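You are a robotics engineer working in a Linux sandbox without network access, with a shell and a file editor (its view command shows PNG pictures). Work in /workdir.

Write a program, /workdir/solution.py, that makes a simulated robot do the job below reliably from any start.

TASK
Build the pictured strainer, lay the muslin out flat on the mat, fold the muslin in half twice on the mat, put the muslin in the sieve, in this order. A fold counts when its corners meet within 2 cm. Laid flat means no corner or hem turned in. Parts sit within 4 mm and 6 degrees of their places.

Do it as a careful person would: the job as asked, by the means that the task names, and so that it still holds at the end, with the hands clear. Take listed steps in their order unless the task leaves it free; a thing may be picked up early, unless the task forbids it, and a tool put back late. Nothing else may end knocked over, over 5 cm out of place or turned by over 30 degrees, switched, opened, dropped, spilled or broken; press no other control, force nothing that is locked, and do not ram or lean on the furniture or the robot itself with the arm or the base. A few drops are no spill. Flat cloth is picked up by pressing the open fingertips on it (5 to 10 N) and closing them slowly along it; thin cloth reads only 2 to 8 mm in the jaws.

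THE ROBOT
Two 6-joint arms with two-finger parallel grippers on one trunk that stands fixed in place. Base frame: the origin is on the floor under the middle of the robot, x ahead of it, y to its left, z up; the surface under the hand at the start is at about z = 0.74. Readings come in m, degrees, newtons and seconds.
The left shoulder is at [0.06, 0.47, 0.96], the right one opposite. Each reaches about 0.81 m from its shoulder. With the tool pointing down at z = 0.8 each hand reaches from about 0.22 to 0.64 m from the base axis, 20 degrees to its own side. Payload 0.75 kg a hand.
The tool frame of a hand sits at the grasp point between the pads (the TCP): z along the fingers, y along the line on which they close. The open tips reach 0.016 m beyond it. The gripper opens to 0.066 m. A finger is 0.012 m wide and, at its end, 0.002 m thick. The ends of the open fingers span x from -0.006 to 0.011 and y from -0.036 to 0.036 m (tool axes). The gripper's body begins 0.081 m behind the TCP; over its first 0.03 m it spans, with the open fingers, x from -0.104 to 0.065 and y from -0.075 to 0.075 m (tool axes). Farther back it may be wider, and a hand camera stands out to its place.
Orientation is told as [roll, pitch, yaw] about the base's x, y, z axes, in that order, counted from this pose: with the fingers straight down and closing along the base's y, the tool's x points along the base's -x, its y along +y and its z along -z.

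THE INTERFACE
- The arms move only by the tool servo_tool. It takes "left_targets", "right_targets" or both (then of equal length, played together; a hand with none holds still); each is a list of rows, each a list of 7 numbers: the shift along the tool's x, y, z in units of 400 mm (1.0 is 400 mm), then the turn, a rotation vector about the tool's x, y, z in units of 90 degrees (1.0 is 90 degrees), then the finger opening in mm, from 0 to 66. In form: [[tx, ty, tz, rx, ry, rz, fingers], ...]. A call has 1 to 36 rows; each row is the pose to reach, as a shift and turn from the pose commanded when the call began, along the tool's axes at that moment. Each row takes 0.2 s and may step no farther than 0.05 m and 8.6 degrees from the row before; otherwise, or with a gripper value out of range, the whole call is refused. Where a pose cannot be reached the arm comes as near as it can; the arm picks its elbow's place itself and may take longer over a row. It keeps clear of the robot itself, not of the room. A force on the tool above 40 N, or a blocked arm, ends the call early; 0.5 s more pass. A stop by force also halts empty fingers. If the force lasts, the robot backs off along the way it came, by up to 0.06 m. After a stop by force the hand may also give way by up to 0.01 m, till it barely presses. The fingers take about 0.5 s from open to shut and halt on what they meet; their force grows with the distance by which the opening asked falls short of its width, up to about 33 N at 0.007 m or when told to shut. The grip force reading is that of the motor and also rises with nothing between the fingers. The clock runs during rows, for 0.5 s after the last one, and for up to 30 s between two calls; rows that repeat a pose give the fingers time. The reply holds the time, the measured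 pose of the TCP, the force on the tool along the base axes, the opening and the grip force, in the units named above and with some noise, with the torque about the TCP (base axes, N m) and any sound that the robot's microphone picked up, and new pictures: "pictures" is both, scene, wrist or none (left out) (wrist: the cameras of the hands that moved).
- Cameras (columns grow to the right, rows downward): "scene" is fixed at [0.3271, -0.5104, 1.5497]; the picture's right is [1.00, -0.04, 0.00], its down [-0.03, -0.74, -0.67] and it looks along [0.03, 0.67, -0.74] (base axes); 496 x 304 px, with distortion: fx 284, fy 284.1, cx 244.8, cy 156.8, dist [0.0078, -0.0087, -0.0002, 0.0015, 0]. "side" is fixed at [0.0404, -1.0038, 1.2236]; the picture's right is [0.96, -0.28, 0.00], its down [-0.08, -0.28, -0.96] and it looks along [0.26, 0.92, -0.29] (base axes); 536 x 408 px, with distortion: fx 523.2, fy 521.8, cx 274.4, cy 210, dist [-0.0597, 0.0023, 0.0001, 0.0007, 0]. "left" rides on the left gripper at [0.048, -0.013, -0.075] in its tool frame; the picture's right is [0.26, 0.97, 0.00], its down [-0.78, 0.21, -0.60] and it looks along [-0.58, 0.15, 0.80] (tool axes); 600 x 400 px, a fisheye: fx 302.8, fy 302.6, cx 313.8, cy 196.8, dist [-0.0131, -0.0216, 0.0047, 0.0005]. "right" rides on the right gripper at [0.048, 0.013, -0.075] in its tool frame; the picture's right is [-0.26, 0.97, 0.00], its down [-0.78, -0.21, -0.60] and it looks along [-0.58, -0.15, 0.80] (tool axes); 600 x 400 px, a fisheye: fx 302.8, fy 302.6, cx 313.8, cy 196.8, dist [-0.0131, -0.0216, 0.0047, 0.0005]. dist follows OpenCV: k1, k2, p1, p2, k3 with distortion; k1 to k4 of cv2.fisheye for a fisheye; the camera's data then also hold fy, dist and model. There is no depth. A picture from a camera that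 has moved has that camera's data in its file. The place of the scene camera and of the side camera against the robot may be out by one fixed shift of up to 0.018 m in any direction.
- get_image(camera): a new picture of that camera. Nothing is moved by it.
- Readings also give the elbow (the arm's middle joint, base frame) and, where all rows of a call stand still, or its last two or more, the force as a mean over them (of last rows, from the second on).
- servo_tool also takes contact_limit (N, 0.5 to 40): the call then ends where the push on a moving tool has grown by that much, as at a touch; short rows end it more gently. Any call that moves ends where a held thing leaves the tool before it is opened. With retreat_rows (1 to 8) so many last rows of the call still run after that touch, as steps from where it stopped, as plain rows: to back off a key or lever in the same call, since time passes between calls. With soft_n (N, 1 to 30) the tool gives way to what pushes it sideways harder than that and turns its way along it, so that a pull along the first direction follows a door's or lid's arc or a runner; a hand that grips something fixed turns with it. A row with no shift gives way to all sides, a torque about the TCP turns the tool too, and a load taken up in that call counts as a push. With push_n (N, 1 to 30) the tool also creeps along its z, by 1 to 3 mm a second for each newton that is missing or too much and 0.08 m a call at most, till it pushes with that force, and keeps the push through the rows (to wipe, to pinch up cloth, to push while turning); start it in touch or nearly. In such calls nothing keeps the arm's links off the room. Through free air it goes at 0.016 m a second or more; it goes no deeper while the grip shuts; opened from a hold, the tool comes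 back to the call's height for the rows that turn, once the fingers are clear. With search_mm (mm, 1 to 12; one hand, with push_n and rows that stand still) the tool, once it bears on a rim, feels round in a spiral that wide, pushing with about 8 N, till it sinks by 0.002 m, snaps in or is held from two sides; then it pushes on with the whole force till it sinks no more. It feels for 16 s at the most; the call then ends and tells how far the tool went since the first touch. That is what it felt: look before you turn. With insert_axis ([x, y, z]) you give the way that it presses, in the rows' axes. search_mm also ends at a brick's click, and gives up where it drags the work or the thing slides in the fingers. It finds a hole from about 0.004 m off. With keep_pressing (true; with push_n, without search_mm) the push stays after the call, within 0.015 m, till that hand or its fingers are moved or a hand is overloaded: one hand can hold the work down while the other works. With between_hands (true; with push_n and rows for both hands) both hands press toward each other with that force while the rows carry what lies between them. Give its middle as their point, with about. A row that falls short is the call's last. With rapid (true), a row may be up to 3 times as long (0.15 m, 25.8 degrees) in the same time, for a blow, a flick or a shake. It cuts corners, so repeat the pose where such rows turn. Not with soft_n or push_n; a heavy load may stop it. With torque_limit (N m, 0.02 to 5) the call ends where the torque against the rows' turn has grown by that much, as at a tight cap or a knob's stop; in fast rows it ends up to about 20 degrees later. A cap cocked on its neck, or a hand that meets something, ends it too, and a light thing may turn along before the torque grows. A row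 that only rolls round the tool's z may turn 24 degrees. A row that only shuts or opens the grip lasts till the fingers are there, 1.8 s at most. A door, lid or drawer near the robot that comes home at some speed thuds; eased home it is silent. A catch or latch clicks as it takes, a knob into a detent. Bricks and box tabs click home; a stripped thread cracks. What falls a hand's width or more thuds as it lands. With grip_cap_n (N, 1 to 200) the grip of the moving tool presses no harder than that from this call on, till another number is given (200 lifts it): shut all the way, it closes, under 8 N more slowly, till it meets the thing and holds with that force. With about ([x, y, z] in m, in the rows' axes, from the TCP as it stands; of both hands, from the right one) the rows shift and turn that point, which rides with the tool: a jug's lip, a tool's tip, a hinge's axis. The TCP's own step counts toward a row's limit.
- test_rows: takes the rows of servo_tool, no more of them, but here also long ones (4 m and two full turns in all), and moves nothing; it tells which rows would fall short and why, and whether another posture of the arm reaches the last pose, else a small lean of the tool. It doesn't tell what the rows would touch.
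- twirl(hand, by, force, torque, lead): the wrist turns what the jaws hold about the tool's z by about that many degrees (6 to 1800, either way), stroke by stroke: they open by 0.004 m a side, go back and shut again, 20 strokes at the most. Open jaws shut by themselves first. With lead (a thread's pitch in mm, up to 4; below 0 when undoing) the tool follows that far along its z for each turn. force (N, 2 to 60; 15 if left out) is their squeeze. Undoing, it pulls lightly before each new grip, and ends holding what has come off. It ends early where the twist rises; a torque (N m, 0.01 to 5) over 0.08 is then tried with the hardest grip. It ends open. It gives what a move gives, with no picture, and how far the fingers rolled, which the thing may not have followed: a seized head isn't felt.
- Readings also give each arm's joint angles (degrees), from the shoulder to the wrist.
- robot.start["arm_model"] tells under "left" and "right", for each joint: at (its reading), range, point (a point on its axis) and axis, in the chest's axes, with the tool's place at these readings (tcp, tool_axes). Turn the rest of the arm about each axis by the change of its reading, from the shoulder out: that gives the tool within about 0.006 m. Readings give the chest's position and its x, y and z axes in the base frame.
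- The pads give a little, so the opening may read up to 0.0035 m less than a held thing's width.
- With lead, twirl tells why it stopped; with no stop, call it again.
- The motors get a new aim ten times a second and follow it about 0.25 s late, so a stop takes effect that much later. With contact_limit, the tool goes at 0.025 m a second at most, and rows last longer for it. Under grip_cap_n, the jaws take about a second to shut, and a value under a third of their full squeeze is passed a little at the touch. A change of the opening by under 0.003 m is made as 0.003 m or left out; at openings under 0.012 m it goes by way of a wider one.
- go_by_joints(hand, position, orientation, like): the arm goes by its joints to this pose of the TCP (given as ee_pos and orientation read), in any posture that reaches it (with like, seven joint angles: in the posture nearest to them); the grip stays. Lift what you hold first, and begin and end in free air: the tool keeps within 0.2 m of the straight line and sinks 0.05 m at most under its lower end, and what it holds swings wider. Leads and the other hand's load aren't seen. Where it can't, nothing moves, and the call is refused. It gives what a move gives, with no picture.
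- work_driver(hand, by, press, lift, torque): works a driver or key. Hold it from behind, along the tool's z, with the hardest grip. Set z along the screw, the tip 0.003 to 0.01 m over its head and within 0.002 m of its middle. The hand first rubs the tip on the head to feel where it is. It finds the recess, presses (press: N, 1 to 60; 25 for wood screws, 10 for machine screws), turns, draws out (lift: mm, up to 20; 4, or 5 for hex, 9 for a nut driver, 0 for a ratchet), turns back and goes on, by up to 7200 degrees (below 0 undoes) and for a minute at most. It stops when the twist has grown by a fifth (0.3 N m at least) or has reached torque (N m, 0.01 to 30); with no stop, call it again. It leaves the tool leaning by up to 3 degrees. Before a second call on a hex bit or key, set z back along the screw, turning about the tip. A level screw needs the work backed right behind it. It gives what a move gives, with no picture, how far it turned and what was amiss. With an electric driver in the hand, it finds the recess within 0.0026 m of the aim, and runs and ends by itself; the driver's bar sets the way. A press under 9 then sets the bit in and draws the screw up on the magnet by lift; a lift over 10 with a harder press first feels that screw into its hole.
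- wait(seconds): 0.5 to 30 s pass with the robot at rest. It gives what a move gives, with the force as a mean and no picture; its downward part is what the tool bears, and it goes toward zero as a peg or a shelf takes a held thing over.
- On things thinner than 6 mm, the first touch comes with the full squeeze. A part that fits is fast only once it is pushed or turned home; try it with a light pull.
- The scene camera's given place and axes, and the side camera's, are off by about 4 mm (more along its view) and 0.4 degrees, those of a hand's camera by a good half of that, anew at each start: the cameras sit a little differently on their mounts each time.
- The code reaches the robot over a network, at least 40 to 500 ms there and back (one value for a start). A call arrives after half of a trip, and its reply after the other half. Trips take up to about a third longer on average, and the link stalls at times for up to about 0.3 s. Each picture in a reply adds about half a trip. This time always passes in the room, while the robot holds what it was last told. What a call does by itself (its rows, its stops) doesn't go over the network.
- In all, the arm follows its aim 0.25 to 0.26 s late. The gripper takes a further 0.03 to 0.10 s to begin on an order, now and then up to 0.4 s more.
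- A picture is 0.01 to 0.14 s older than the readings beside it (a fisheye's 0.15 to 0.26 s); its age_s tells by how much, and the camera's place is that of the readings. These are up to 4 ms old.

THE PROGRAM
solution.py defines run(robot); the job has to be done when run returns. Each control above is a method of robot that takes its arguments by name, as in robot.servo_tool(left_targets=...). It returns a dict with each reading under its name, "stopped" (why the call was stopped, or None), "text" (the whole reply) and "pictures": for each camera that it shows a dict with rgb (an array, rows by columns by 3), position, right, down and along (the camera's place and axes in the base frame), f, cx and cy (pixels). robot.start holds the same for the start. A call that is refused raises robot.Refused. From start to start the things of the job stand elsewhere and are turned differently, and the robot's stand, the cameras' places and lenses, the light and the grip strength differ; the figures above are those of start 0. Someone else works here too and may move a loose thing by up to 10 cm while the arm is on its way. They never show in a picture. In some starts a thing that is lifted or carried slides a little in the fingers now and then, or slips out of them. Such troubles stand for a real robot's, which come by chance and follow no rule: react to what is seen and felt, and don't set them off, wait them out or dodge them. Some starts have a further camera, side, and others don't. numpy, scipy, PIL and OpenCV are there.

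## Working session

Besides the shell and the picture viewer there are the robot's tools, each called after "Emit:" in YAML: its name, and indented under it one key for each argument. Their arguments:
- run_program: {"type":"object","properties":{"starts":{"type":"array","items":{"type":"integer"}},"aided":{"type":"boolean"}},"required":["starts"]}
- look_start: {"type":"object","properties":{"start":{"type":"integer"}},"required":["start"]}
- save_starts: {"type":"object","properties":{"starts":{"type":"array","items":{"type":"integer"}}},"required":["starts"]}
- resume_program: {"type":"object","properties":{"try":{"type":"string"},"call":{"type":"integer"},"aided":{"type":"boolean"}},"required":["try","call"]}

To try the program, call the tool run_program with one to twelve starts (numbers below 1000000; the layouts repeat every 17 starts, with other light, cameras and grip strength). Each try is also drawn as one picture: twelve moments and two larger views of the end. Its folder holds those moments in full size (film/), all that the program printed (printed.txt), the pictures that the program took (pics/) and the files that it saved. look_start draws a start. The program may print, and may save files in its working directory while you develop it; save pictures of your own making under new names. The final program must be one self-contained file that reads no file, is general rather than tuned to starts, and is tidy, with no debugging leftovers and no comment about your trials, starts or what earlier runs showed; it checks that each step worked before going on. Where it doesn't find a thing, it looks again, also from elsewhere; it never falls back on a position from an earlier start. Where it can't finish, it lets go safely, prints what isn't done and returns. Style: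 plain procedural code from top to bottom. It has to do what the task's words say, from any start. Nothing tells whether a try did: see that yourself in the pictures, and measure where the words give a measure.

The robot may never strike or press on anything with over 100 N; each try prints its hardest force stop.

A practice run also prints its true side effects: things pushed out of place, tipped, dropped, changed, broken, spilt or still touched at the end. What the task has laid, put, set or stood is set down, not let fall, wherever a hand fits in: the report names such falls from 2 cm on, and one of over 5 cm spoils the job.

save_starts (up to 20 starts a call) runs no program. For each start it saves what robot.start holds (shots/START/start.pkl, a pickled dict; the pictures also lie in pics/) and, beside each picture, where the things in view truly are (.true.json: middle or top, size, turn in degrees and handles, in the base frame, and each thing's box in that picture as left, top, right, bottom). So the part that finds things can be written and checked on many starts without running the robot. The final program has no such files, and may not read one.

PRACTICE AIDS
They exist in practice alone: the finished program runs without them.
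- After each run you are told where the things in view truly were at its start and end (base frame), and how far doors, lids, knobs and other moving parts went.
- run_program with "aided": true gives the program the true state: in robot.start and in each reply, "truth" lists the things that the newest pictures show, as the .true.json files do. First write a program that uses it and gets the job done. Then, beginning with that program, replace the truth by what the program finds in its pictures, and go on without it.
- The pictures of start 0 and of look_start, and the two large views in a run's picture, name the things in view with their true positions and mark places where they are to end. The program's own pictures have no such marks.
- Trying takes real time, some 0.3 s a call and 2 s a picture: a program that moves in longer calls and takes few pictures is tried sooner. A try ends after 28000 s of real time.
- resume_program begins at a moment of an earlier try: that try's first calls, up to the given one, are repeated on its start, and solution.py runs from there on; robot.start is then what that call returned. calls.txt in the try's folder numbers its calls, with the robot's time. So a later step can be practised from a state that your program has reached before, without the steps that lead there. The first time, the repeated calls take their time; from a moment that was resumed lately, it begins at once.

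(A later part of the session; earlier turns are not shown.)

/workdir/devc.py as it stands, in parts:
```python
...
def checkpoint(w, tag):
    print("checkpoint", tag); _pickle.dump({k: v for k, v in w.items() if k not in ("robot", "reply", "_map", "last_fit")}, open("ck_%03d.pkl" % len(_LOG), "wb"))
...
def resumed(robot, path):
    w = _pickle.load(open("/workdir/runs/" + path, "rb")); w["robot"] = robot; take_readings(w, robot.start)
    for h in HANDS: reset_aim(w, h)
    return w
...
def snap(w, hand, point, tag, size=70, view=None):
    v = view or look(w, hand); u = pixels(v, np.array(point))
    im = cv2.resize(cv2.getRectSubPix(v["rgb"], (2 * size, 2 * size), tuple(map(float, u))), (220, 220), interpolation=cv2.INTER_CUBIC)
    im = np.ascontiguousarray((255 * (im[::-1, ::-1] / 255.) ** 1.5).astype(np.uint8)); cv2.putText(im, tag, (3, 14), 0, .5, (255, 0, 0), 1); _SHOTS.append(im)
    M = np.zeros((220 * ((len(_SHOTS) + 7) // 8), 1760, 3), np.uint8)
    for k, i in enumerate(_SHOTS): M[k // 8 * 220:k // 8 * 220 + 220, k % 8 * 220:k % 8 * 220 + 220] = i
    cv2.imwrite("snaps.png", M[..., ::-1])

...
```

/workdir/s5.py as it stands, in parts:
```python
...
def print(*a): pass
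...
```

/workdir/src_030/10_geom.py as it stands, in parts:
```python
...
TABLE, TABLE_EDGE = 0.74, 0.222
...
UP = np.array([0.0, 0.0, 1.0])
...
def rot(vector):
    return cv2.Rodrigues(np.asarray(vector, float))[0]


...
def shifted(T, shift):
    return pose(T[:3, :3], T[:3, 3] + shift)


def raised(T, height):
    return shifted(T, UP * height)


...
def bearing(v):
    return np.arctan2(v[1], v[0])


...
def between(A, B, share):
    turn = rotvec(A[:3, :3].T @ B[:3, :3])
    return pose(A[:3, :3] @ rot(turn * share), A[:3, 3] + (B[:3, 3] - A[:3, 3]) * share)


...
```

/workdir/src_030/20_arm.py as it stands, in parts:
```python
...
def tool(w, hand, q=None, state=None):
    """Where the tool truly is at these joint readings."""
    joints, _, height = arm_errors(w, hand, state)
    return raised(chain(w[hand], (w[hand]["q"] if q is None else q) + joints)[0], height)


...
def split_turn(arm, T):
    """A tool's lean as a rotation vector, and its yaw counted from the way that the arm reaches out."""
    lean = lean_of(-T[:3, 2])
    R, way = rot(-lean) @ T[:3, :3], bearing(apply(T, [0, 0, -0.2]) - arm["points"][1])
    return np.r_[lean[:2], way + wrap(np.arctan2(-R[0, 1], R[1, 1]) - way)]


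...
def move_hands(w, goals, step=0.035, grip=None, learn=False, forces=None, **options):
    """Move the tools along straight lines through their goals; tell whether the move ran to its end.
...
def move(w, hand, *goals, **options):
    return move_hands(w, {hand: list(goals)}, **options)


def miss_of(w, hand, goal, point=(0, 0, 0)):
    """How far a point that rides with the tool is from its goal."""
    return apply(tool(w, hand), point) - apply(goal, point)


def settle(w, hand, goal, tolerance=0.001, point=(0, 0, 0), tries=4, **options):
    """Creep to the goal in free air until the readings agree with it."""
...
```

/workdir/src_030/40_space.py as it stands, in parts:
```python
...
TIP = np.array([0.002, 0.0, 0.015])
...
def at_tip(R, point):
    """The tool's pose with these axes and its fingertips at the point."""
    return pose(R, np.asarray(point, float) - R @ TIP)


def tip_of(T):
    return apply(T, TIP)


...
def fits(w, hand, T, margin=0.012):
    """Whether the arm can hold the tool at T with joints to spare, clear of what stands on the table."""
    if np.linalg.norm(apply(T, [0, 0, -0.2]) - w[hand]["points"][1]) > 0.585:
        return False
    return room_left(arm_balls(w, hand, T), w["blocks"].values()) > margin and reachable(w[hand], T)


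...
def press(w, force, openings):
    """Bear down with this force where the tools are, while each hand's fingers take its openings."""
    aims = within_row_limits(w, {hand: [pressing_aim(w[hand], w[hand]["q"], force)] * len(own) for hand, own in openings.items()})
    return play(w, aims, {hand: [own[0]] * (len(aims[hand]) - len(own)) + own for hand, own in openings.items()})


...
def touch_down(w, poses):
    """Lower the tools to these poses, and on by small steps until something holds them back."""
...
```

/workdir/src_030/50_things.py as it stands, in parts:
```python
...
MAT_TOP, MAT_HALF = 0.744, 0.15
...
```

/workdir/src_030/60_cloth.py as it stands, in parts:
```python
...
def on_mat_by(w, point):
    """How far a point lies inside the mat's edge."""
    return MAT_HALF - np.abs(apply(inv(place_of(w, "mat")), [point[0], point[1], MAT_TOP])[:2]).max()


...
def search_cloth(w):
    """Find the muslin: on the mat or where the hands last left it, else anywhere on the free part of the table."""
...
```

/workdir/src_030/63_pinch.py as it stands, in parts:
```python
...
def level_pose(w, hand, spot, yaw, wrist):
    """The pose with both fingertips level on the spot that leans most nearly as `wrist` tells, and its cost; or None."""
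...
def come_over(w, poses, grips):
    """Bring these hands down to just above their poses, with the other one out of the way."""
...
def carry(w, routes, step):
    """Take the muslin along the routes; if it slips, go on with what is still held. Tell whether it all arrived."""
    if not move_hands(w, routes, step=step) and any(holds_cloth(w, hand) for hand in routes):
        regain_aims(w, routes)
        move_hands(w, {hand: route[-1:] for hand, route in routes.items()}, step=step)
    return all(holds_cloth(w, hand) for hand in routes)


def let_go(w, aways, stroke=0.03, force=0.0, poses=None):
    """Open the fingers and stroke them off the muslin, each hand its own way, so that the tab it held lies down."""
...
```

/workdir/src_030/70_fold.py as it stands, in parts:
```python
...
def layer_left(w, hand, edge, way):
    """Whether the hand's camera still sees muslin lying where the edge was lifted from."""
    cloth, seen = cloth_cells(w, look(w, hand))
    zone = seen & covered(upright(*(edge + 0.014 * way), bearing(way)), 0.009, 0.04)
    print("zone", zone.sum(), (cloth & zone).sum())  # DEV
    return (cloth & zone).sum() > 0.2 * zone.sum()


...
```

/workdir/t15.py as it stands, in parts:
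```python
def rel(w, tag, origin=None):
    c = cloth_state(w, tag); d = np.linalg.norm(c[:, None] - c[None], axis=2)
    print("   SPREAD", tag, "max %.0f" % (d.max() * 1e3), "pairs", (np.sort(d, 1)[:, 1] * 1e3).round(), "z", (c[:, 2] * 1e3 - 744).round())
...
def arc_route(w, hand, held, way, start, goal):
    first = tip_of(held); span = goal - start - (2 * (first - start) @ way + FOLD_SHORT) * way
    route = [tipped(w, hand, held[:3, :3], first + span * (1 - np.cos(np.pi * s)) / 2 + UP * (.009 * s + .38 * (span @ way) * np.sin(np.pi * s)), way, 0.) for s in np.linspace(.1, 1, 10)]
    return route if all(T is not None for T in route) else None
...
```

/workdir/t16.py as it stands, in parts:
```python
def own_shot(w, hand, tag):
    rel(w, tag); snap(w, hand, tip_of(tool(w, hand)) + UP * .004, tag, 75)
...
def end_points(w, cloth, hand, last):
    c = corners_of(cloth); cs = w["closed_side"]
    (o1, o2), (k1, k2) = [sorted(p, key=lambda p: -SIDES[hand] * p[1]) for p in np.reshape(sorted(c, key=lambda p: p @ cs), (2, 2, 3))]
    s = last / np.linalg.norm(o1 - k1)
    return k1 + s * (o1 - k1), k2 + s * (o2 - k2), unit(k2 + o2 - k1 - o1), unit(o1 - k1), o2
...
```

```bash
cd /workdir; grep -v "  cloth \(pre\|up\|[0-9]\)\|down (" runs/035_start5/log.txt | cut -c1-220
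```

```text
[  3 158.0] observe mat left True 81 0.99 0.2 [0.3959 0.0112 0.744  0.2342 0.     0.    ]
[  3 158.0] observe mat right True 86 0.99 2.1 [0.3966 0.0113 0.744  0.2338 0.     0.    ]
[  3 158.0] seen 1.043 0.0048 [0.239  0.2472 0.2507 0.2436] gaps [7. 2. 1. 0.] 0
[  3 158.0]   cloth seen [[0.319, -0.153, 0.745], [0.262, 0.075, 0.745], [0.495, 0.144, 0.75], [0.548, -0.089, 0.745]] 0.99 0.754 [0.235 0.243 0.239 0.238]
[  3 158.0] fold plan 1.66 103.0 [-0.9728 -0.2317  0.    ] [array([  0.,  -0., -76.]), array([  0.,  -0., -77.]), array([ 15.,   4., -76.]), array([ 17.,   4., -77.])]
[  7 171.5] pressed left (0.001, 0.057, 0.029) [ 0.5092 -0.9598  0.3845] [ 1.7 -1.   3.4] [  0.  -0. -76.]
[  7 171.5] pressed right (0.001, 0.057, 0.029) [0.3367 0.9137 0.1702] [1.5 1.  6.9] [ 15.   4. -76.]
[  8 175.1] shut left 0.0019 [2.3847 0.542  0.1891] [ 3.1 -2.4  8.3]
[  8 175.1] shut right 0.0016 [-1.1852 -2.3728 -0.0943] [-2.1 -1.1  5.8]
[  9 177.3] lifted [0.0019, 0.0016]
[  9 177.3]   cloth pinched [[0.336, -0.143, 0.745], [0.293, 0.086, 0.745], [0.466, 0.142, 0.75], [0.53, -0.087, 0.745]] 0.8 0.782 [0.233 0.182 0.238 0.202]
[ 10 180.8]   cloth hanging [[0.571, -0.1, 0.755], [0.518, 0.106, 0.782], [0.529, 0.126, 0.778], [0.572, -0.097, 0.765]] 0.12 0.885 [0.214 0.023 0.227 0.01 ]
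[ 11 185.4]   cloth down [[0.489, -0.131, 0.743], [0.42, 0.091, 0.746], [0.42, 0.1, 0.751], [0.483, -0.128, 0.745]] 0.45 0.763 [0.232 0.01  0.237 0.007]
[ 13 189.2] stroked ('left', array([2.1161, 0.277 , 0.8601]), array([ 0.6, -0.9, -0.5])) ('right', array([ 0.8012, -1.0269, -1.9359]), array([ 0.9,  0.5, -1.8]))
[ 16 200.3] observe mat left True 70 0.84 1.7 [0.3962 0.0093 0.744  0.2328 0.     0.    ]
[ 16 200.3] observe mat right True 78 0.9 1.5 [0.3963 0.01   0.744  0.2333 0.     0.    ]
[ 16 200.3] seen 0.494 0.0064 [0.2493 0.1272 0.2464 0.1017] gaps [63. 60. 58. 70.] 0
[ 16 200.3]   cloth seen [[0.489, -0.13, 0.744], [0.411, 0.093, 0.747], [0.401, 0.102, 0.752], [0.479, -0.121, 0.747]] 0.49 0.766 [0.236 0.014 0.236 0.014]
[ 16 200.3]   cloth fold1 [[0.489, -0.13, 0.744], [0.411, 0.093, 0.747], [0.401, 0.102, 0.752], [0.479, -0.121, 0.747]] 0.49 0.766 [0.236 0.014 0.236 0.014]
[ 16 200.3]    SPREAD fold1 max 248 pairs [14. 14. 14. 14.] z [0. 3. 8. 3.]
[ 16 200.3] checkpoint strip
[ 16 200.3] start [ 0.4405 -0.1485  0.744 ] [0.3662 0.0874 0.744 ]
[ 20 214.1] pressed [1.3678 1.0223 0.5327] [ 1.7 -1.   9.3] overhang 0.0145
[ 20 214.1]    SPREAD pressed max 248 pairs [14. 14. 14. 14.] z [0. 3. 8. 3.]
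[ 22 216.2] at 32.1667 0.0323 [ 0.0147 -0.389  -0.142 ] [-0.8 -0.4  4.6]
[ 22 216.2]    SPREAD 32 max 248 pairs [14. 14. 14. 14.] z [0. 3. 8. 3.]
[ 24 218.4] at 28.3333 0.0282 [ 0.0439 -0.9654 -0.1858] [-1.2 -1.8  7.5]
[ 24 218.4]    SPREAD 28 max 248 pairs [14. 14. 14. 14.] z [0. 3. 8. 3.]
[ 26 220.6] at 24.5 0.0243 [-0.0928 -0.6112 -0.1809] [2.1 0.  8.7]
[ 26 220.6]    SPREAD 24 max 249 pairs [15. 14. 14. 15.] z [2. 3. 8. 3.]
[ 28 222.7] at 20.6667 0.0208 [ 0.3741 -1.5126 -0.3825] [0.7 0.8 9.7]
[ 28 222.7]    SPREAD 20 max 248 pairs [15. 14. 14. 15.] z [-1.  3.  8.  2.]
[ 30 224.8] at 16.8333 0.0173 [ 0.5231 -2.1057 -0.2851] [ 2.6  1.1 10.4]
[ 30 224.8]    SPREAD 16 max 249 pairs [20. 14. 14. 20.] z [-2.  3.  8.  9.]
[ 32 227.0] at 13.0 0.0122 [ 2.339  -5.0386 -0.2738] [ 1.2 -2.3  8.9]
[ 32 227.0]    SPREAD 13 max 246 pairs [21.  8.  8. 21.] z [-3.  6. 11. 12.]
[ 34 229.2] at 0.0 0.0048 [  4.0678 -10.7348  -0.3798] [-3.3 -9.3 11.2]
[ 34 229.2]    SPREAD 0 max 246 pairs [38.  7.  7. 38.] z [-3.  6. 12. 27.]
[ 35 229.2] shut 0.0048 [  4.0678 -10.7348  -0.3798]
[ 36 231.5]    SPREAD up1 max 242 pairs [44.  6.  6. 44.] z [13.  8. 14. 48.]
[ 38 234.4]    SPREAD up3 max 219 pairs [50.  6.  6. 50.] z [53.  8. 13. 85.]
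[ 40 234.4] zone 507 64
[ 40 234.4] left? False 0.0035
[ 40 234.4] checkpoint lifted
[ 41 240.2] turned [1.2057 0.568  2.7832] [14.  4. 17.]
[ 41 240.2]   cloth down [[0.425, 0.053, 0.75], [0.406, 0.103, 0.747], [0.404, 0.106, 0.757], [0.406, 0.062, 0.779]] 0.24 0.783 [0.054 0.011 0.049 0.036]
[ 41 240.2]    SPREAD down max 57 pairs [36. 11. 11. 36.] z [ 6.  3. 13. 35.]
[ 42 240.2] checkpoint down
[ 44 243.7] stroked ('right', array([-0.1895, -1.5012, -2.355 ]), array([ 1. ,  1.3, -1.2]))
[ 45 245.8]   cloth released [[0.416, 0.097, 0.763], [0.407, 0.103, 0.745], [0.405, 0.109, 0.746], [0.402, 0.101, 0.753]] 0.25 0.765 [0.021 0.006 0.011 0.018]
[ 45 245.8]    SPREAD released max 24 pairs [18.  6.  6. 10.] z [19.  1.  2.  9.]
[ 47 251.9] observe mat left True 80 1.0 7.2 [0.3934 0.0201 0.744  0.2413 0.     0.    ]
[ 47 251.9] observe mat right True 88 0.99 0.8 [0.3933 0.0206 0.744  0.2416 0.     0.    ]
[ 47 251.9] seen 0.249 0.0067 [0.1186 0.1204 0.1193 0.1225] gaps [87. 90. 86. 94.] 0
[ 47 251.9]   cloth seen [[0.416, 0.097, 0.763], [0.407, 0.103, 0.745], [0.405, 0.109, 0.746], [0.402, 0.101, 0.753]] 0.25 0.765 [0.021 0.006 0.011 0.018]
[ 47 251.9]   cloth fold2 [[0.416, 0.097, 0.763], [0.407, 0.103, 0.745], [0.405, 0.109, 0.746], [0.402, 0.101, 0.753]] 0.25 0.765 [0.021 0.006 0.011 0.018]
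[ 47 251.9]    SPREAD fold2 max 24 pairs [18.  6.  6. 10.] z [19.  1.  2.  9.]
[ 47 251.9] checkpoint quarter
```

View /workdir/runs/035_start5/snaps.png

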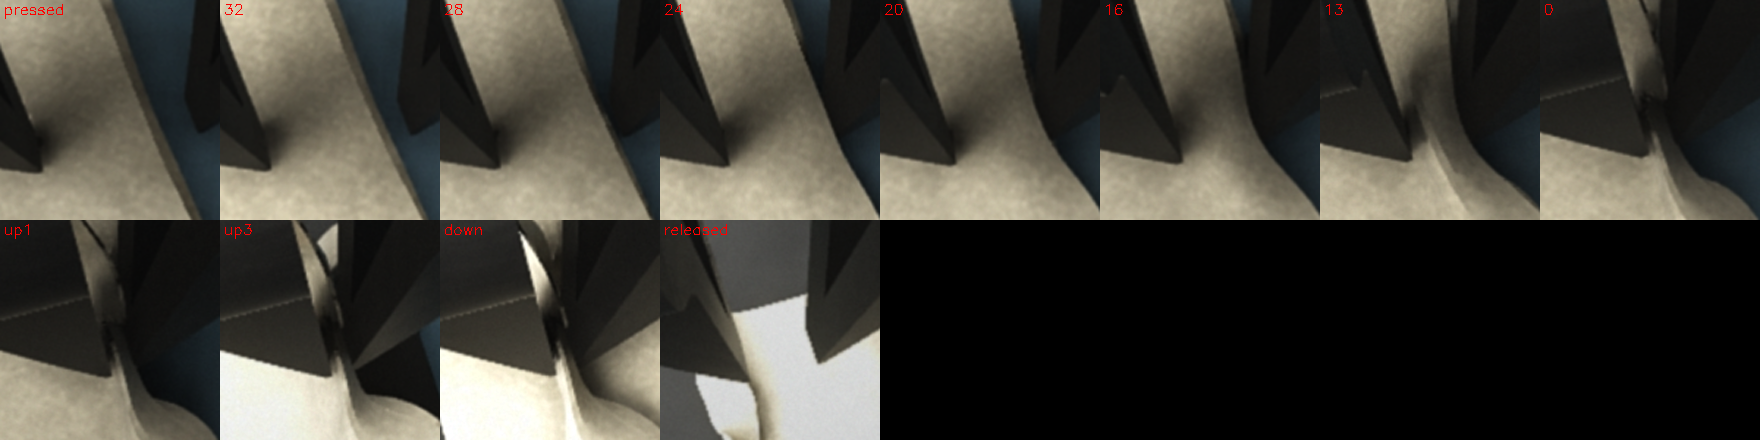

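```bash
cd /workdir; cat > t18.py <<'EOF'

def blade_pose(R, way, roll, opening, point):
    turn = rot(np.cross(way, UP) * roll)
    return at_tip(turn @ R, point + opening / 2000 * (turn @ way))
def blade_scoop(w, hand, start, way, roll=.7, opening=36., stepwise=False):
    R = min(filter(None, (level_pose(w, hand, start, bearing(way) + f, np.zeros(3)) for f in (-np.pi / 2, np.pi / 2))), key=lambda o: o[0])[1][:3, :3]
    over = -on_mat_by(w, start); s1 = min(.009, over - .004); low = TABLE - MAT_TOP + .0013
    P = lambda s, z, o=opening: blade_pose(R, way, roll, o, start + s * way + z * UP)
    T = P(-.01, low); print("fits", fits(w, hand, T, .003), fits(w, hand, P(.02, .002, 0.), .003), np.degrees(split_turn(w[hand], T)).round(), "overhang", over)
    come_over(w, {hand: T}, {hand: [opening]}); touch_down(w, {hand: T}); sunk = miss_of(w, hand, T, TIP)[2]
    print("touched", miss_of(w, hand, T, TIP) * 1e3, w[hand]["force"])
    steps = [(P(0., low), 2.), (P(s1, low), 2.), (P(s1 + .001, 0.), 0.), (P(s1 + .004, .004), 0.), (P(.02, .002), 0.)]
    if stepwise:
        own_shot(w, hand, "down")
        for k, (T, f) in enumerate(steps):
            move_hands(w, {hand: [raised(T, sunk)]}, step=.004, forces={hand: -f * UP}); print("at", k, miss_of(w, hand, T, TIP) * 1e3, w[hand]["force"]); own_shot(w, hand, "s%d" % k)
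    grips = [*np.linspace(opening, 13., 4)[1:], 0.]; goals = [raised(P(.02, .002, g), sunk) for g in grips]
    move_hands(w, {hand: goals}, step=.03, grip={hand: grips + [0.] * 3})
    print("shut", w[hand]["opening"], miss_of(w, hand, goals[-1], TIP) * 1e3); own_shot(w, hand, "shut")
    return R, P(.02, .002, 0.)
def run(robot):
    w = resumed(robot, "035_start5/ck_016.pkl"); hand = "right"
    cloth = search_cloth(w)
    start, goal, way, v, o2 = end_points(w, cloth, hand, .072); print("start", start, goal)
    R, held = blade_scoop(w, hand, start, way, stepwise=True)
    route = arc_route(w, hand, at_tip(R, tip_of(held)), way, start, goal)
    route = [at_tip(between(held, T, min(1, (k + 1) / 4))[:3, :3], tip_of(T)) for k, T in enumerate(route)]
    carry(w, {hand: route[:1]}, .014); own_shot(w, hand, "up1"); carry(w, {hand: route[1:3]}, .014); own_shot(w, hand, "up3"); print("left?", layer_left(w, hand, start, way), w[hand]["opening"]); checkpoint(w, "lifted")
    carry(w, {hand: route[3:]}, .014); settle(w, hand, route[-1], 0.002, TIP, 1); print("turned", miss_of(w, hand, route[-1], TIP) * 1e3, np.degrees(split_turn(w[hand], route[-1])).round()); own_shot(w, hand, "down"); checkpoint(w, "down")
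    let_go(w, {hand: way}, .03, poses={hand: route[-1]}); own_shot(w, hand, "released"); checkpoint(w, "quarter")
EOF
./mk t15.py t16.py t18.py; rm -f lock/*; sed -n 62,68p runs/035_start5/calls.txt | cut -c1-100
```

```text
62 189.2 s servo_tool
63 191.3 s servo_tool
64 199.4 s servo_tool
65 200.3 s servo_tool
66 204.8 s servo_tool
67 210.8 s servo_tool
68 213.2 s servo_tool
```

Emit:
resume_program:
  try: "035_start5"
  call: 65
  aided: true

```text
start 5: the program ran to its end; ended at 250 s after 30 calls; force stops 0; side effects: none; picture: runs/036_start5/film.png
truly, at the start (base frame, m): strainer base middle [0.332, 0.385, 0.748], turned -89.0 degrees; drip dish middle [0.584, 0.542, 0.76], turned -94.0 degrees; catch can middle [0.504, 0.583, 0.774], turned -94.0 degrees; strainer post middle [0.528, 0.697, 0.81], turned -94.0 degrees; strainer post middle [0.525, 0.652, 0.81], turned -94.0 degrees; strainer post middle [0.588, 0.692, 0.81], turned -94.0 degrees; strainer post middle [0.585, 0.647, 0.81], turned -94.0 degrees; tin hopper middle [0.314, 0.655, 0.784], turned -90.0 degrees; sieve middle [0.532, 0.363, 0.757], turned -87.0 degrees; muslin middle [0.555, -0.253, 0.754], its own corners [[0.544, -0.183, 0.741], [0.49, -0.228, 0.741], [0.584, -0.291, 0.767], [0.629, -0.221, 0.741]], 22% lying open; mat top [0.396, 0.011, 0.744], turned -77.0 degrees; sieve top [0.532, 0.363, 0.744], turned -87.0 degrees; mat middle [0.396, 0.011, 0.742], turned -77.0 degrees; hopper board middle [0.314, 0.655, 0.772], turned -90.0 degrees; yellow t-shirt middle [0.542, 0.881, 0.773], its own corners (two of the hem, then the upper outer ends) [[0.557, 0.925, 0.741], [0.562, 0.87, 0.741], [0.561, 0.782, 0.741], [0.491, 0.926, 0.741]], the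 middle of its top edge [0.54, 0.851, 0.797], 19% lying open
truly, at the end (base frame, m): strainer base middle [0.332, 0.385, 0.748], turned -89.0 degrees; drip dish middle [0.584, 0.542, 0.76], turned -94.0 degrees; catch can middle [0.504, 0.583, 0.774], turned -94.0 degrees; strainer post middle [0.528, 0.697, 0.81], turned -94.0 degrees; strainer post middle [0.525, 0.652, 0.81], turned -94.0 degrees; strainer post middle [0.588, 0.692, 0.81], turned -94.0 degrees; strainer post middle [0.585, 0.647, 0.81], turned -94.0 degrees; tin hopper middle [0.314, 0.655, 0.784], turned -90.0 degrees; sieve middle [0.532, 0.363, 0.757], turned -87.0 degrees; muslin middle [0.389, 0.018, 0.752], its own corners [[0.493, -0.037, 0.745], [0.411, 0.094, 0.745], [0.408, 0.102, 0.748], [0.401, 0.103, 0.756]], 31% lying open; mat top [0.396, 0.011, 0.744], turned -76.0 degrees; sieve top [0.532, 0.363, 0.744], turned -87.0 degrees; mat middle [0.396, 0.011, 0.742], turned -76.0 degrees; hopper board middle [0.314, 0.655, 0.772], turned -90.0 degrees
wall 206 cpu 1 [ 30 249.5] checkpoint quarter
```

```bash
cd /workdir; grep -v "  cloth \(pre\|up\|s[0-9]\)\|down (\|observe" runs/036_start5/log.txt | cut -c1-200
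```

```text
[  3 204.2] seen 0.493 0.0063 [0.2509 0.127  0.244  0.1021] gaps [64. 59. 59. 69.] 0
[  3 204.2]   cloth seen [[0.489, -0.13, 0.744], [0.411, 0.093, 0.747], [0.401, 0.102, 0.752], [0.479, -0.121, 0.747]] 0.49 0.766 [0.236 0.014 0.236 0.014]
[  3 204.2] start [ 0.4398 -0.146   0.744 ] [0.3657 0.0893 0.744 ]
[  3 204.2] fits True True [38. 12. 17.] overhang 0.0129
[  6 217.0] touched [1.57   0.2672 0.1588] [-2.8 -1.3  2.5]
[  6 217.0]   cloth down [[0.489, -0.13, 0.744], [0.411, 0.093, 0.747], [0.401, 0.102, 0.752], [0.479, -0.121, 0.747]] 0.49 0.766 [0.236 0.014 0.236 0.014]
[  6 217.0]    SPREAD down max 248 pairs [14. 14. 14. 14.] z [0. 3. 8. 3.]
[  8 219.6] at 0 [ 4.1851 -4.7404  0.2667] [ 2.2 -2.4  4. ]
[  8 219.6]    SPREAD s0 max 248 pairs [14. 14. 14. 14.] z [0. 3. 8. 3.]
[ 10 222.3] at 1 [ 0.9951 -1.9105  0.6147] [ 0.9 -0.7 -0.3]
[ 10 222.3]    SPREAD s1 max 248 pairs [14. 14. 14. 14.] z [-3.  3.  8.  3.]
[ 12 224.5] at 2 [ 1.8413 -2.4164 -0.4444] [ 0.4 -0.8 -0.6]
[ 12 224.5]    SPREAD s2 max 249 pairs [15. 15. 15. 15.] z [-3.  3.  8.  4.]
[ 14 226.8] at 3 [ 1.3556 -0.3486  1.5383] [ 2.2  1.3 -0.8]
[ 14 226.8]    SPREAD s3 max 247 pairs [14. 14. 14. 14.] z [1. 3. 8. 5.]
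[ 16 229.3] at 4 [ 2.1976 -0.698   1.2596] [ 1.8 -0.4  0.1]
[ 16 229.3]    SPREAD s4 max 246 pairs [15. 14. 14. 15.] z [1. 3. 8. 7.]
[ 18 232.2] shut 0.0016 [-1.6947  5.3472  6.5069]
[ 18 232.2]   cloth shut [[0.48, -0.131, 0.745], [0.411, 0.093, 0.747], [0.401, 0.103, 0.752], [0.474, -0.12, 0.757]] 0.47 0.771 [0.234 0.015 0.235 0.017]
[ 18 232.2]    SPREAD shut max 247 pairs [17. 15. 15. 17.] z [ 1.  3.  8. 13.]
[ 20 234.8]    SPREAD up1 max 242 pairs [35.  8.  8. 35.] z [ 0.  4.  8. 32.]
[ 22 237.9]    SPREAD up3 max 242 pairs [93.  8.  8. 93.] z [ 1.  3.  8. 78.]
[ 24 237.9] zone 557 304
[ 24 237.9] left? True 0.0016
[ 24 237.9] checkpoint lifted
[ 25 243.9] turned [ 0.6346 -0.5377 -0.6107] [16.  5. 17.]
[ 25 243.9]   cloth down [[0.493, -0.037, 0.745], [0.411, 0.094, 0.745], [0.408, 0.102, 0.75], [0.409, 0.082, 0.772]] 0.29 0.78 [0.155 0.01  0.03  0.148]
[ 25 243.9]    SPREAD down max 163 pairs [148.  10.  10.  30.] z [ 1.  1.  6. 28.]
[ 26 243.9] checkpoint down
[ 28 247.6] stroked ('right', array([0.6342, 1.0023, 3.6181]), array([3.9, 3.1, 0.8]))
[ 29 249.5]   cloth released [[0.493, -0.037, 0.745], [0.411, 0.094, 0.745], [0.408, 0.102, 0.748], [0.401, 0.103, 0.756]] 0.31 0.779 [0.155 0.009 0.011 0.168]
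[ 29 249.5]    SPREAD released max 168 pairs [155.   9.   9.  11.] z [ 1.  1.  4. 12.]
[ 30 249.5] checkpoint quarter
```

View /workdir/runs/036_start5/snaps.png

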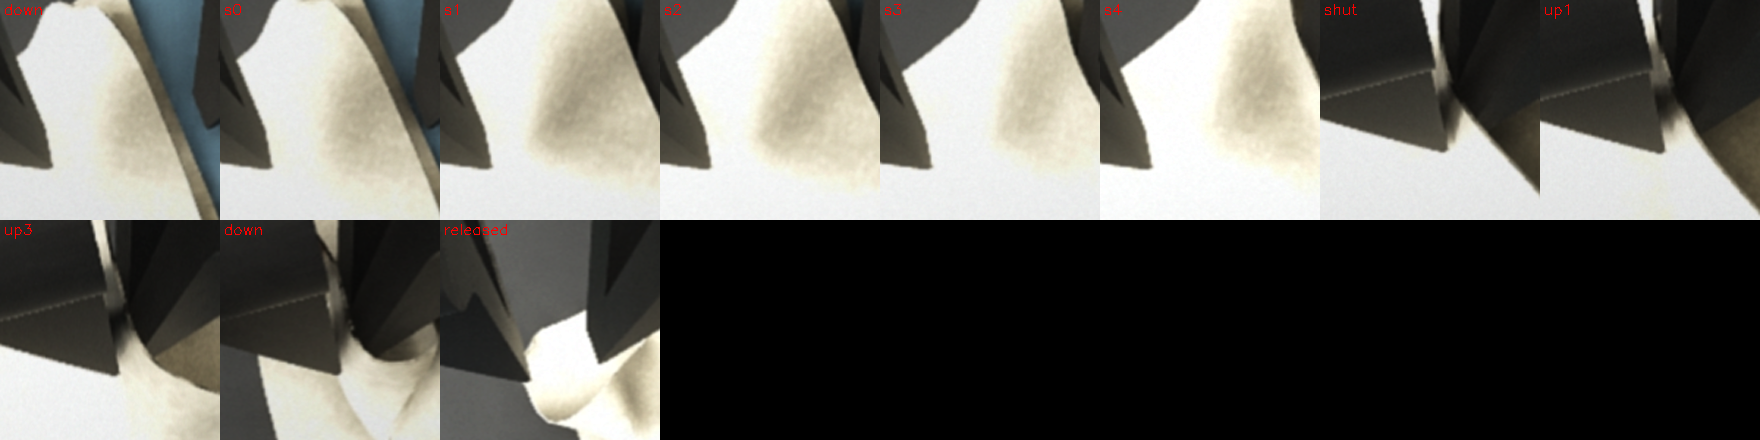

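```bash
cd /workdir; cat > t19.py <<'EOF'

def own_shot(w, hand, tag, p=None):
    rel(w, tag); snap(w, hand, tip_of(tool(w, hand)) + UP * .004 if p is None else p, tag, 85)
def nudge(w, hand, start, way, path, opening=50., tilt=.12):
    R = min(filter(None, (level_pose(w, hand, start, bearing(way) + f, np.zeros(3)) for f in (-np.pi / 2, np.pi / 2))), key=lambda o: o[0])[1][:3, :3]
    P = lambda s, z, roll=tilt, o=opening: blade_pose(R, way, roll, o, start + s * way + z * UP)
    T = P(-.008, 0.); print("nudge", hand, np.degrees(split_turn(w[hand], T)).round(), "on mat", on_mat_by(w, start))
    come_over(w, {hand: T}, {hand: [opening]}); touch_down(w, {hand: T}); press(w, 5., {hand: [opening]}); sunk = miss_of(w, hand, T, TIP)[2]
    print("touched", miss_of(w, hand, T, TIP) * 1e3, w[hand]["force"]); mid = start + .015 * way + UP * .006
    own_shot(w, hand, "down", mid)
    for s, z, roll, f in path:
        T = P(s / 1e3, z / 1e3, roll)
        move_hands(w, {hand: [raised(T, sunk)]}, step=.006, forces={hand: -f * UP}); print("at", s, z, miss_of(w, hand, T, TIP) * 1e3, w[hand]["force"]); own_shot(w, hand, "%d,%d" % (s, z), mid)
    return P, sunk
def run(robot):
    w = resumed(robot, "032_start5/ck_016.pkl")
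    cloth = search_cloth(w)
    for hand, path in (("right", [(10, 0, .12, 4), (16, 8, .12, 0), (24, 19, .12, 0), (6, 12, .5, 0), (8, 2, .7, 0), (24, 2, .7, 0)]),
                       ("left", [(10, 0, .12, 4), (16, 8, .12, 0), (16, 10, .6, 0), (24, 2, .6, 0)])):
        start, goal, way, v, o2 = end_points(w, cloth, hand, .072)
        P, sunk = nudge(w, hand, start, way, path); s, z, roll, _ = path[-1]
        grips = [*np.linspace(50., 13., 4)[1:], 0.]; goals = [raised(P(s / 1e3, z / 1e3, roll * .7, g), sunk) for g in grips]
        move_hands(w, {hand: goals}, step=.03, grip={hand: grips + [0.] * 3}); print("shut", w[hand]["opening"], miss_of(w, hand, goals[-1], TIP) * 1e3); own_shot(w, hand, "shut")
        up = shifted(goals[-1], .03 * way + .05 * UP)
        move(w, hand, up, step=.014); own_shot(w, hand, "up"); print("left?", layer_left(w, hand, start, way), w[hand]["opening"])
        if hand == "right":
            move(w, hand, goals[-1], step=.014); let_go(w, {hand: -way})
EOF
./mk t15.py t16.py t18.py t19.py; rm -f lock/*
```

```text
(no output)
```

Emit:
resume_program:
  try: "032_start5"
  call: 65
  aided: true

```text
start 5: the program ran to its end; ended at 291 s after 47 calls; force stops 0; side effects: none; picture: runs/037_start5/film.png
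truly, at the start (base frame, m): strainer base middle [0.332, 0.385, 0.748], turned -89.0 degrees; drip dish middle [0.584, 0.542, 0.76], turned -94.0 degrees; catch can middle [0.504, 0.583, 0.774], turned -94.0 degrees; strainer post middle [0.528, 0.697, 0.81], turned -94.0 degrees; strainer post middle [0.525, 0.652, 0.81], turned -94.0 degrees; strainer post middle [0.588, 0.692, 0.81], turned -94.0 degrees; strainer post middle [0.585, 0.647, 0.81], turned -94.0 degrees; tin hopper middle [0.314, 0.655, 0.784], turned -90.0 degrees; sieve middle [0.532, 0.363, 0.757], turned -87.0 degrees; muslin middle [0.555, -0.253, 0.754], its own corners [[0.544, -0.183, 0.741], [0.49, -0.228, 0.741], [0.584, -0.291, 0.767], [0.629, -0.221, 0.741]], 22% lying open; mat top [0.396, 0.011, 0.744], turned -77.0 degrees; sieve top [0.532, 0.363, 0.744], turned -87.0 degrees; mat middle [0.396, 0.011, 0.742], turned -77.0 degrees; hopper board middle [0.314, 0.655, 0.772], turned -90.0 degrees; yellow t-shirt middle [0.542, 0.881, 0.773], its own corners (two of the hem, then the upper outer ends) [[0.557, 0.925, 0.741], [0.562, 0.87, 0.741], [0.561, 0.782, 0.741], [0.491, 0.926, 0.741]], the middle of its top edge [0.54, 0.851, 0.797], 19% lying open
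truly, at the end (base frame, m): strainer base middle [0.332, 0.385, 0.748], turned -89.0 degrees; drip dish middle [0.584, 0.542, 0.76], turned -94.0 degrees; catch can middle [0.504, 0.583, 0.774], turned -94.0 degrees; strainer post middle [0.528, 0.697, 0.81], turned -94.0 degrees; strainer post middle [0.525, 0.652, 0.81], turned -94.0 degrees; strainer post middle [0.588, 0.692, 0.81], turned -94.0 degrees; strainer post middle [0.585, 0.647, 0.81], turned -94.0 degrees; tin hopper middle [0.314, 0.655, 0.784], turned -90.0 degrees; sieve middle [0.532, 0.363, 0.757], turned -87.0 degrees; muslin middle [0.397, 0.004, 0.747], its own corners [[0.478, -0.091, 0.745], [0.403, 0.131, 0.758], [0.441, 0.127, 0.748], [0.472, -0.108, 0.745]], 51% lying open; mat top [0.396, 0.011, 0.744], turned -77.0 degrees; sieve top [0.532, 0.363, 0.744], turned -87.0 degrees; mat middle [0.396, 0.011, 0.742], turned -77.0 degrees
wall 320 cpu 2 [ 47 289.8] left? True 0.0
```

```bash
cd /workdir; grep -v "  cloth \(pre\|up\|[0-9]\|down\)\|down (\|observe" runs/037_start5/log.txt | cut -c1-200
```

```text
[  3 214.1] seen 0.494 0.0039 [0.245  0.1217 0.2465 0.1096] gaps [63. 60. 60. 67.] 0
[  3 214.1]   cloth seen [[0.479, -0.09, 0.745], [0.408, 0.137, 0.745], [0.408, 0.145, 0.749], [0.471, -0.084, 0.746]] 0.48 0.763 [0.238 0.009 0.238 0.01 ]
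[  3 214.1] nudge right [ 7.  2. 16.] on mat 0.0286
[  7 227.8] touched [-0.5918 -0.4286  0.1381] [ 0.4 -0.4  3.5]
[  7 227.8]    SPREAD down max 246 pairs [10.  9.  9. 10.] z [1. 1. 5. 2.]
[  9 230.5] at 10 0 [ 5.0063 -7.5368 -0.23  ] [ 3.  -3.5 10.1]
[  9 230.5]    SPREAD 10,0 max 244 pairs [10.  8.  8. 10.] z [2. 1. 5. 3.]
[ 11 233.1] at 16 8 [ 1.0619 -0.2571 -0.6445] [2.8 2.6 0.5]
[ 11 233.1]    SPREAD 16,8 max 245 pairs [17.  8.  8. 17.] z [1. 1. 5. 7.]
[ 13 235.6] at 24 19 [ 0.8384 -0.767   0.0802] [ 3.5  2.6 -0.1]
[ 13 235.6]    SPREAD 24,19 max 245 pairs [30.  8.  8. 30.] z [ 1.  1.  5. 20.]
[ 15 239.9] at 6 12 [-0.7521 -0.8257 -0.7749] [ 1.9  0.4 -0.6]
[ 15 239.9]    SPREAD 6,12 max 245 pairs [12.  8.  8. 12.] z [1. 1. 5. 2.]
[ 17 243.1] at 8 2 [ 0.2989 -1.3635  1.6105] [-1.3 -1.2  1.4]
[ 17 243.1]    SPREAD 8,2 max 245 pairs [12.  8.  8. 12.] z [1. 1. 5. 2.]
[ 19 245.6] at 24 2 [ 2.7813 -0.1401  2.0793] [0.4 0.9 0.4]
[ 19 245.6]    SPREAD 24,2 max 245 pairs [24.  8.  8. 24.] z [1. 1. 5. 2.]
[ 21 248.6] shut 0.0 [-0.5558  1.7115  0.2654]
[ 21 248.6]   cloth shut [[0.478, -0.09, 0.745], [0.408, 0.138, 0.745], [0.408, 0.145, 0.749], [0.472, -0.077, 0.748]] 0.48 0.763 [0.239 0.008 0.231 0.015]
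[ 21 248.6]    SPREAD shut max 245 pairs [15.  8.  8. 15.] z [1. 1. 5. 4.]
[ 23 251.6]    SPREAD up max 245 pairs [15.  8.  8. 15.] z [1. 1. 5. 4.]
[ 25 251.6] zone 501 486
[ 25 251.6] left? True 0.0
[ 28 258.7] stroked ('right', array([-2.2238,  3.481 ,  3.6783]), array([-1. ,  1.8,  2.9]))
[ 29 260.6] nudge left [-7. -2. 16.] on mat 0.0254
[ 33 271.8] touched [ 2.5558 -1.0111  0.4054] [0.1 0.  4.8]
[ 33 271.8]    SPREAD down max 254 pairs [18. 35. 35. 18.] z [1. 6. 4. 1.]
[ 35 274.6] at 10 0 [-0.3922  1.5196  0.553 ] [-2.4  3.2  0.9]
[ 35 274.6]    SPREAD 10,0 max 252 pairs [18. 38. 38. 18.] z [ 1. 12.  5.  1.]
[ 37 276.9] at 16 8 [-0.0299  0.9415 -2.0037] [-0.1 -0.9 -0.3]
[ 37 276.9]    SPREAD 16,8 max 250 pairs [18. 37. 37. 18.] z [ 1. 14.  5.  1.]
[ 39 281.7] at 16 10 [ 2.0315 -1.9924  2.7474] [ 0.6 -1.1 -1.1]
[ 39 281.7]    SPREAD 16,10 max 246 pairs [18. 38. 38. 18.] z [ 1. 20.  6.  1.]
[ 41 284.0] at 24 2 [ 2.4909 -0.6207  2.357 ] [ 0.3 -0.9 -0.1]
[ 41 284.0]    SPREAD 24,2 max 240 pairs [18. 40. 40. 18.] z [ 1. 18.  5.  1.]
[ 43 287.0] shut 0.0 [ 1.7806 -1.3738  1.7576]
[ 43 287.0]   cloth shut [[0.478, -0.091, 0.745], [0.403, 0.134, 0.754], [0.441, 0.127, 0.748], [0.472, -0.108, 0.745]] 0.51 0.765 [0.237 0.039 0.237 0.018]
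[ 43 287.0]    SPREAD shut max 252 pairs [18. 39. 39. 18.] z [ 1. 10.  4.  1.]
[ 45 289.8]    SPREAD up max 249 pairs [18. 39. 39. 18.] z [ 1. 14.  4.  1.]
[ 47 289.8] zone 498 314
[ 47 289.8] left? True 0.0
```

View /workdir/runs/037_start5/snaps.png

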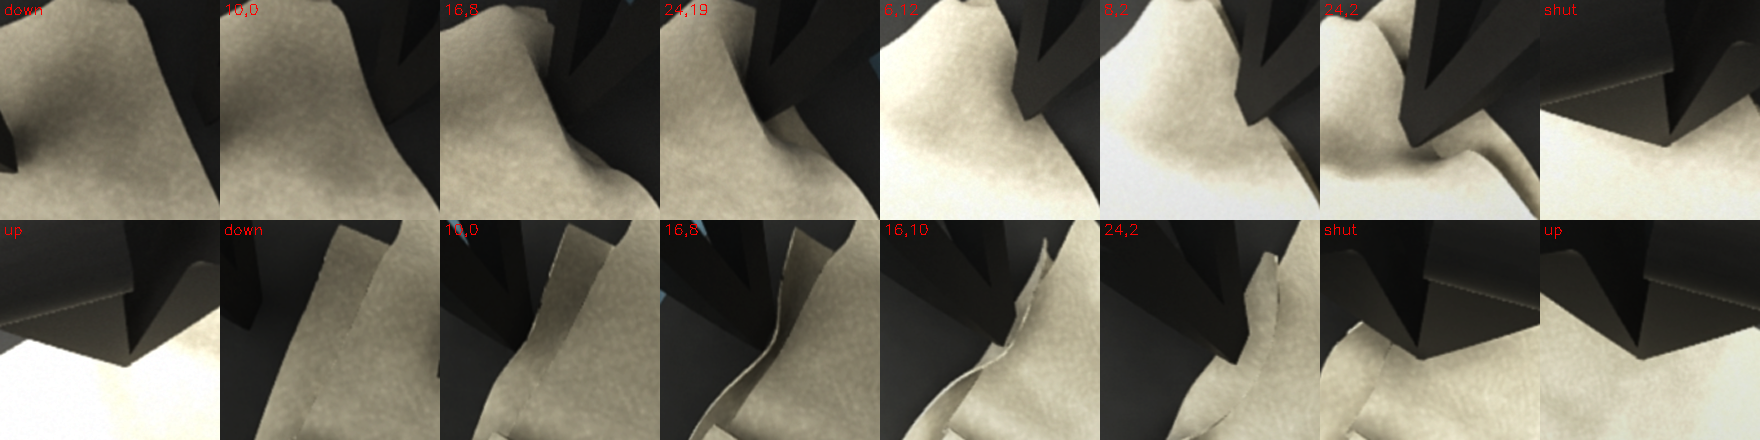

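```bash
cd /workdir; cat s10.py; ls runs | sed 's/_start.*//' | uniq -c | tr '\n' ' '; echo; for r in 027 028 029 030 031; do echo == $r; python3 s10.py "runs/${r}_*" 2>&1 | cut -c1-170 | head -24; done
```

```text
"""second folds: offsets (outward along, outward across, z) of L2, L3, L4 from L1 at each stage"""
import sys,re,ast,glob,numpy as np
for d in [d for a in sys.argv[1:] for d in sorted(glob.glob('runs/'+a))]:
    L=open(d+'/log.txt').read().split('\n'); seq=[]
    for l in L:
        m=re.search(r'cloth (\w+).*?(\[\[.*\]\])',l)
        if m: seq.append((m[1],np.array(ast.literal_eval(m[2]))))
    seen=[i for i,s in enumerate(seq) if s[0]=='seen']
    for i,j in zip(seen,seen[1:]):
        c,e=seq[i][1],seq[j][1]; D=np.linalg.norm(c[:,None]-c[None],axis=2); E=np.linalg.norm(e[:,None]-e[None],axis=2)
        if not(np.sort(D,1)[:,1].max()<.04 and np.sort(D,1)[:,2].min()>.18 and E.max()<.07): continue
        mv=np.linalg.norm(e-c,axis=1); st=np.argsort(mv)[:2]; L1,L2=sorted(st,key=lambda n:c[n,2]); nb=lambda n:[k for k in((n+1)%4,(n-1)%4) if k not in st][0]; L3,L4=nb(L2),nb(L1)
        u=c[L1]-c[L4];u[2]=0;u/=np.linalg.norm(u);v=np.cross([0,0,1],u);R=np.array([u,v,[0,0,1]]);f=lambda x:(R@x*1e3).round().astype(int).tolist()
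        print(d[5:],'strip: L2-L1',f(c[L2]-c[L1]),'L3-L4',f(c[L3]-c[L4]),' '.join('| %s %s %s %s'%(t[:4],f(x[L2]-x[L1]),f(x[L3]-x[L1]),f(x[L4]-x[L1])) for t,x in seq[i+1:j+1] if t in('down','seen')),'max %.0f'%(E.max()*1e3),'L1 moved',f(e[L1]-c[L1]))
      1 002       2 003       2 004       1 005       1 007       6 008       8 009      12 010       1 011       1 012       1 013       1 014      12 015       1 016       1 017       1 018       1 019       1 020       1 021       1 022      12 023       1 024       1 025      12 026      10 027      12 028      12 029       8 030       1 031       1 032       1 033       1 034       1 035       1 036       1 037 
== 027
== 028
== 029
== 030
== 031
```

```bash
cd /workdir; python3 s10.py "02[3-9]_*" "03[01]_*" 2>&1 | cut -c1-230 | head -30; cat s8.py; python3 s8.py 030 | cut -c1-200
```

```text
023_start3 strip: L2-L1 [1, -4, 2] L3-L4 [-16, -15, 9] | down [-7, -8, -3] [3, 5, 27] [-14, 14, 7] | seen [-8, -8, 0] [21, 7, 15] [-15, 13, 9] max 38 L1 moved [0, 0, -1]
023_start4 strip: L2-L1 [16, 1, 5] L3-L4 [16, 11, -10] | down [17, 3, 7] [-16, 8, 16] [3, 4, 25] | seen [18, 2, 6] [-8, 6, 17] [17, 2, 15] max 29 L1 moved [-1, 0, -2]
023_start5 strip: L2-L1 [-13, -1, 4] L3-L4 [-10, 9, 4] | down [-10, 2, 4] [-2, 0, 29] [-13, -4, 9] | seen [-10, 2, 1] [12, 2, 2] [-13, -1, 3] max 26 L1 moved [0, 0, 0]
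023_start7 strip: L2-L1 [24, 6, 0] L3-L4 [14, 27, 0] | down [25, 8, 1] [22, 5, 14] [-5, -22, 11] | seen [25, 7, 0] [23, 8, 10] [10, -25, 17] max 40 L1 moved [0, 0, -1]
023_start9 strip: L2-L1 [-7, -2, 5] L3-L4 [4, 13, 4] | down [-6, -2, 6] [-18, -2, 14] [-42, -18, 12] | seen [-6, -3, 4] [-9, -2, 9] [-25, -15, 18] max 34 L1 moved [1, 1, -1]
026_start8 strip: L2-L1 [-16, -3, 16] L3-L4 [1, 0, 10] | down [-10, -4, 15] [-7, -4, 29] [-14, -7, 24] | seen [-2, -5, 4] [4, -8, 2] [-4, -6, 15] max 17 L1 moved [1, 0, 0]
026_start9 strip: L2-L1 [-16, -19, 8] L3-L4 [-21, 3, -10] | down [-18, -18, 6] [-20, -10, 25] [-12, -11, 2] | seen [-18, -18, 6] [-13, -15, 18] [-13, -13, 1] max 27 L1 moved [1, -1, 1]
029_start17 strip: L2-L1 [-2, 16, 1] L3-L4 [-8, 6, -8] | down [-5, 20, 2] [-40, 38, 31] [-33, 38, 40] | seen [-4, 19, 2] [6, 47, 25] [22, 31, 16] max 53 L1 moved [3, -2, -1]
029_start22 strip: L2-L1 [0, -6, 1] L3-L4 [1, 0, 11] | down [-3, -8, 2] [-36, 14, 29] [-59, 7, 19] | seen [-3, -8, 3] [-18, 15, 10] [-42, 9, 17] max 46 L1 moved [0, -1, 0]
029_start24 strip: L2-L1 [-21, 25, 7] L3-L4 [-6, -22, 0] | down [-31, 34, 3] [-63, -15, 22] [-69, 7, 12] | seen [-32, 33, 3] [-38, -17, 23] [-64, 8, 10] max 65 L1 moved [-1, 1, 0]
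029_start26 strip: L2-L1 [16, 24, 0] L3-L4 [7, -12, 2] | down [11, 21, 0] [-24, 2, 33] [-30, 27, 31] | seen [13, 22, 0] [6, 2, 3] [-1, 21, 4] max 25 L1 moved [0, 0, 0]
"""flatten history: per look, action before it, measured share/gaps, true openness and corner errors"""
import sys,re,glob,ast,numpy as np
def cerr(c):
    c=np.array(c);best=None
    for o in (c,c[::-1]):
        z=(o[:,:2]-o[:,:2].mean(0))@[1,1j];
        for drop in range(4):
            k=[i for i in range(4) if i!=drop];id_=.24/2**.5*1j**np.arange(4);a=z[k]-z[k].mean();b=id_[k]-id_[k].mean();r=(a*b.conj()).sum();r/=abs(r)
            e=np.abs(z-((id_-id_[k].mean())*r+z[k].mean()))
            if best is None or e.sum()<best.sum(): best=e if o is c else e[::-1]
    return best
for d in sorted(glob.glob(f'runs/{sys.argv[1]}_start*'),key=lambda d:int(d.split('start')[1])):
    k=d.split('start')[1]
    if len(sys.argv)>2 and k not in sys.argv[2:]: continue
    L=open(d+'/log.txt').read().split('\n');act='';out=[]
    for i,l in enumerate(L):
        t=l.split('] ',1)[-1]
        if t.startswith('plan '): act='F' if 'flip' in t else 'H' if 'True' in t else 'S'
        elif t.startswith('strokes'): act='m%d'%t.count("('")
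        elif t.startswith('fold plan') or t.startswith('end turn') or t.startswith('TRIAL'): act='x'
        elif t.startswith('FLAT'): out.append('FLAT')
        elif t.startswith('seen '):
            if act=='x': act='';continue
            sh=float(t.split()[1]);g=[int(float(x)) for x in re.search(r'gaps \[(.*?)\]',t).group(1).split()]
            m=re.search(r'(\[\[.*\]\]) (\S+)',L[i+1]);c=ast.literal_eval(m.group(1))
            out.append('%s:%d'%(act or 'D',sh*100)+('/%d g%d e%d z%d'%(float(m.group(2))*100,max(g),cerr(c).max()*1e3,np.array(c)[:,2].max()*1e3-744) if sh>.9 else ''));act=''
    print(k,' | '.join(out))
17 
18 
19 
20 
22 
23 
24 
25 
```

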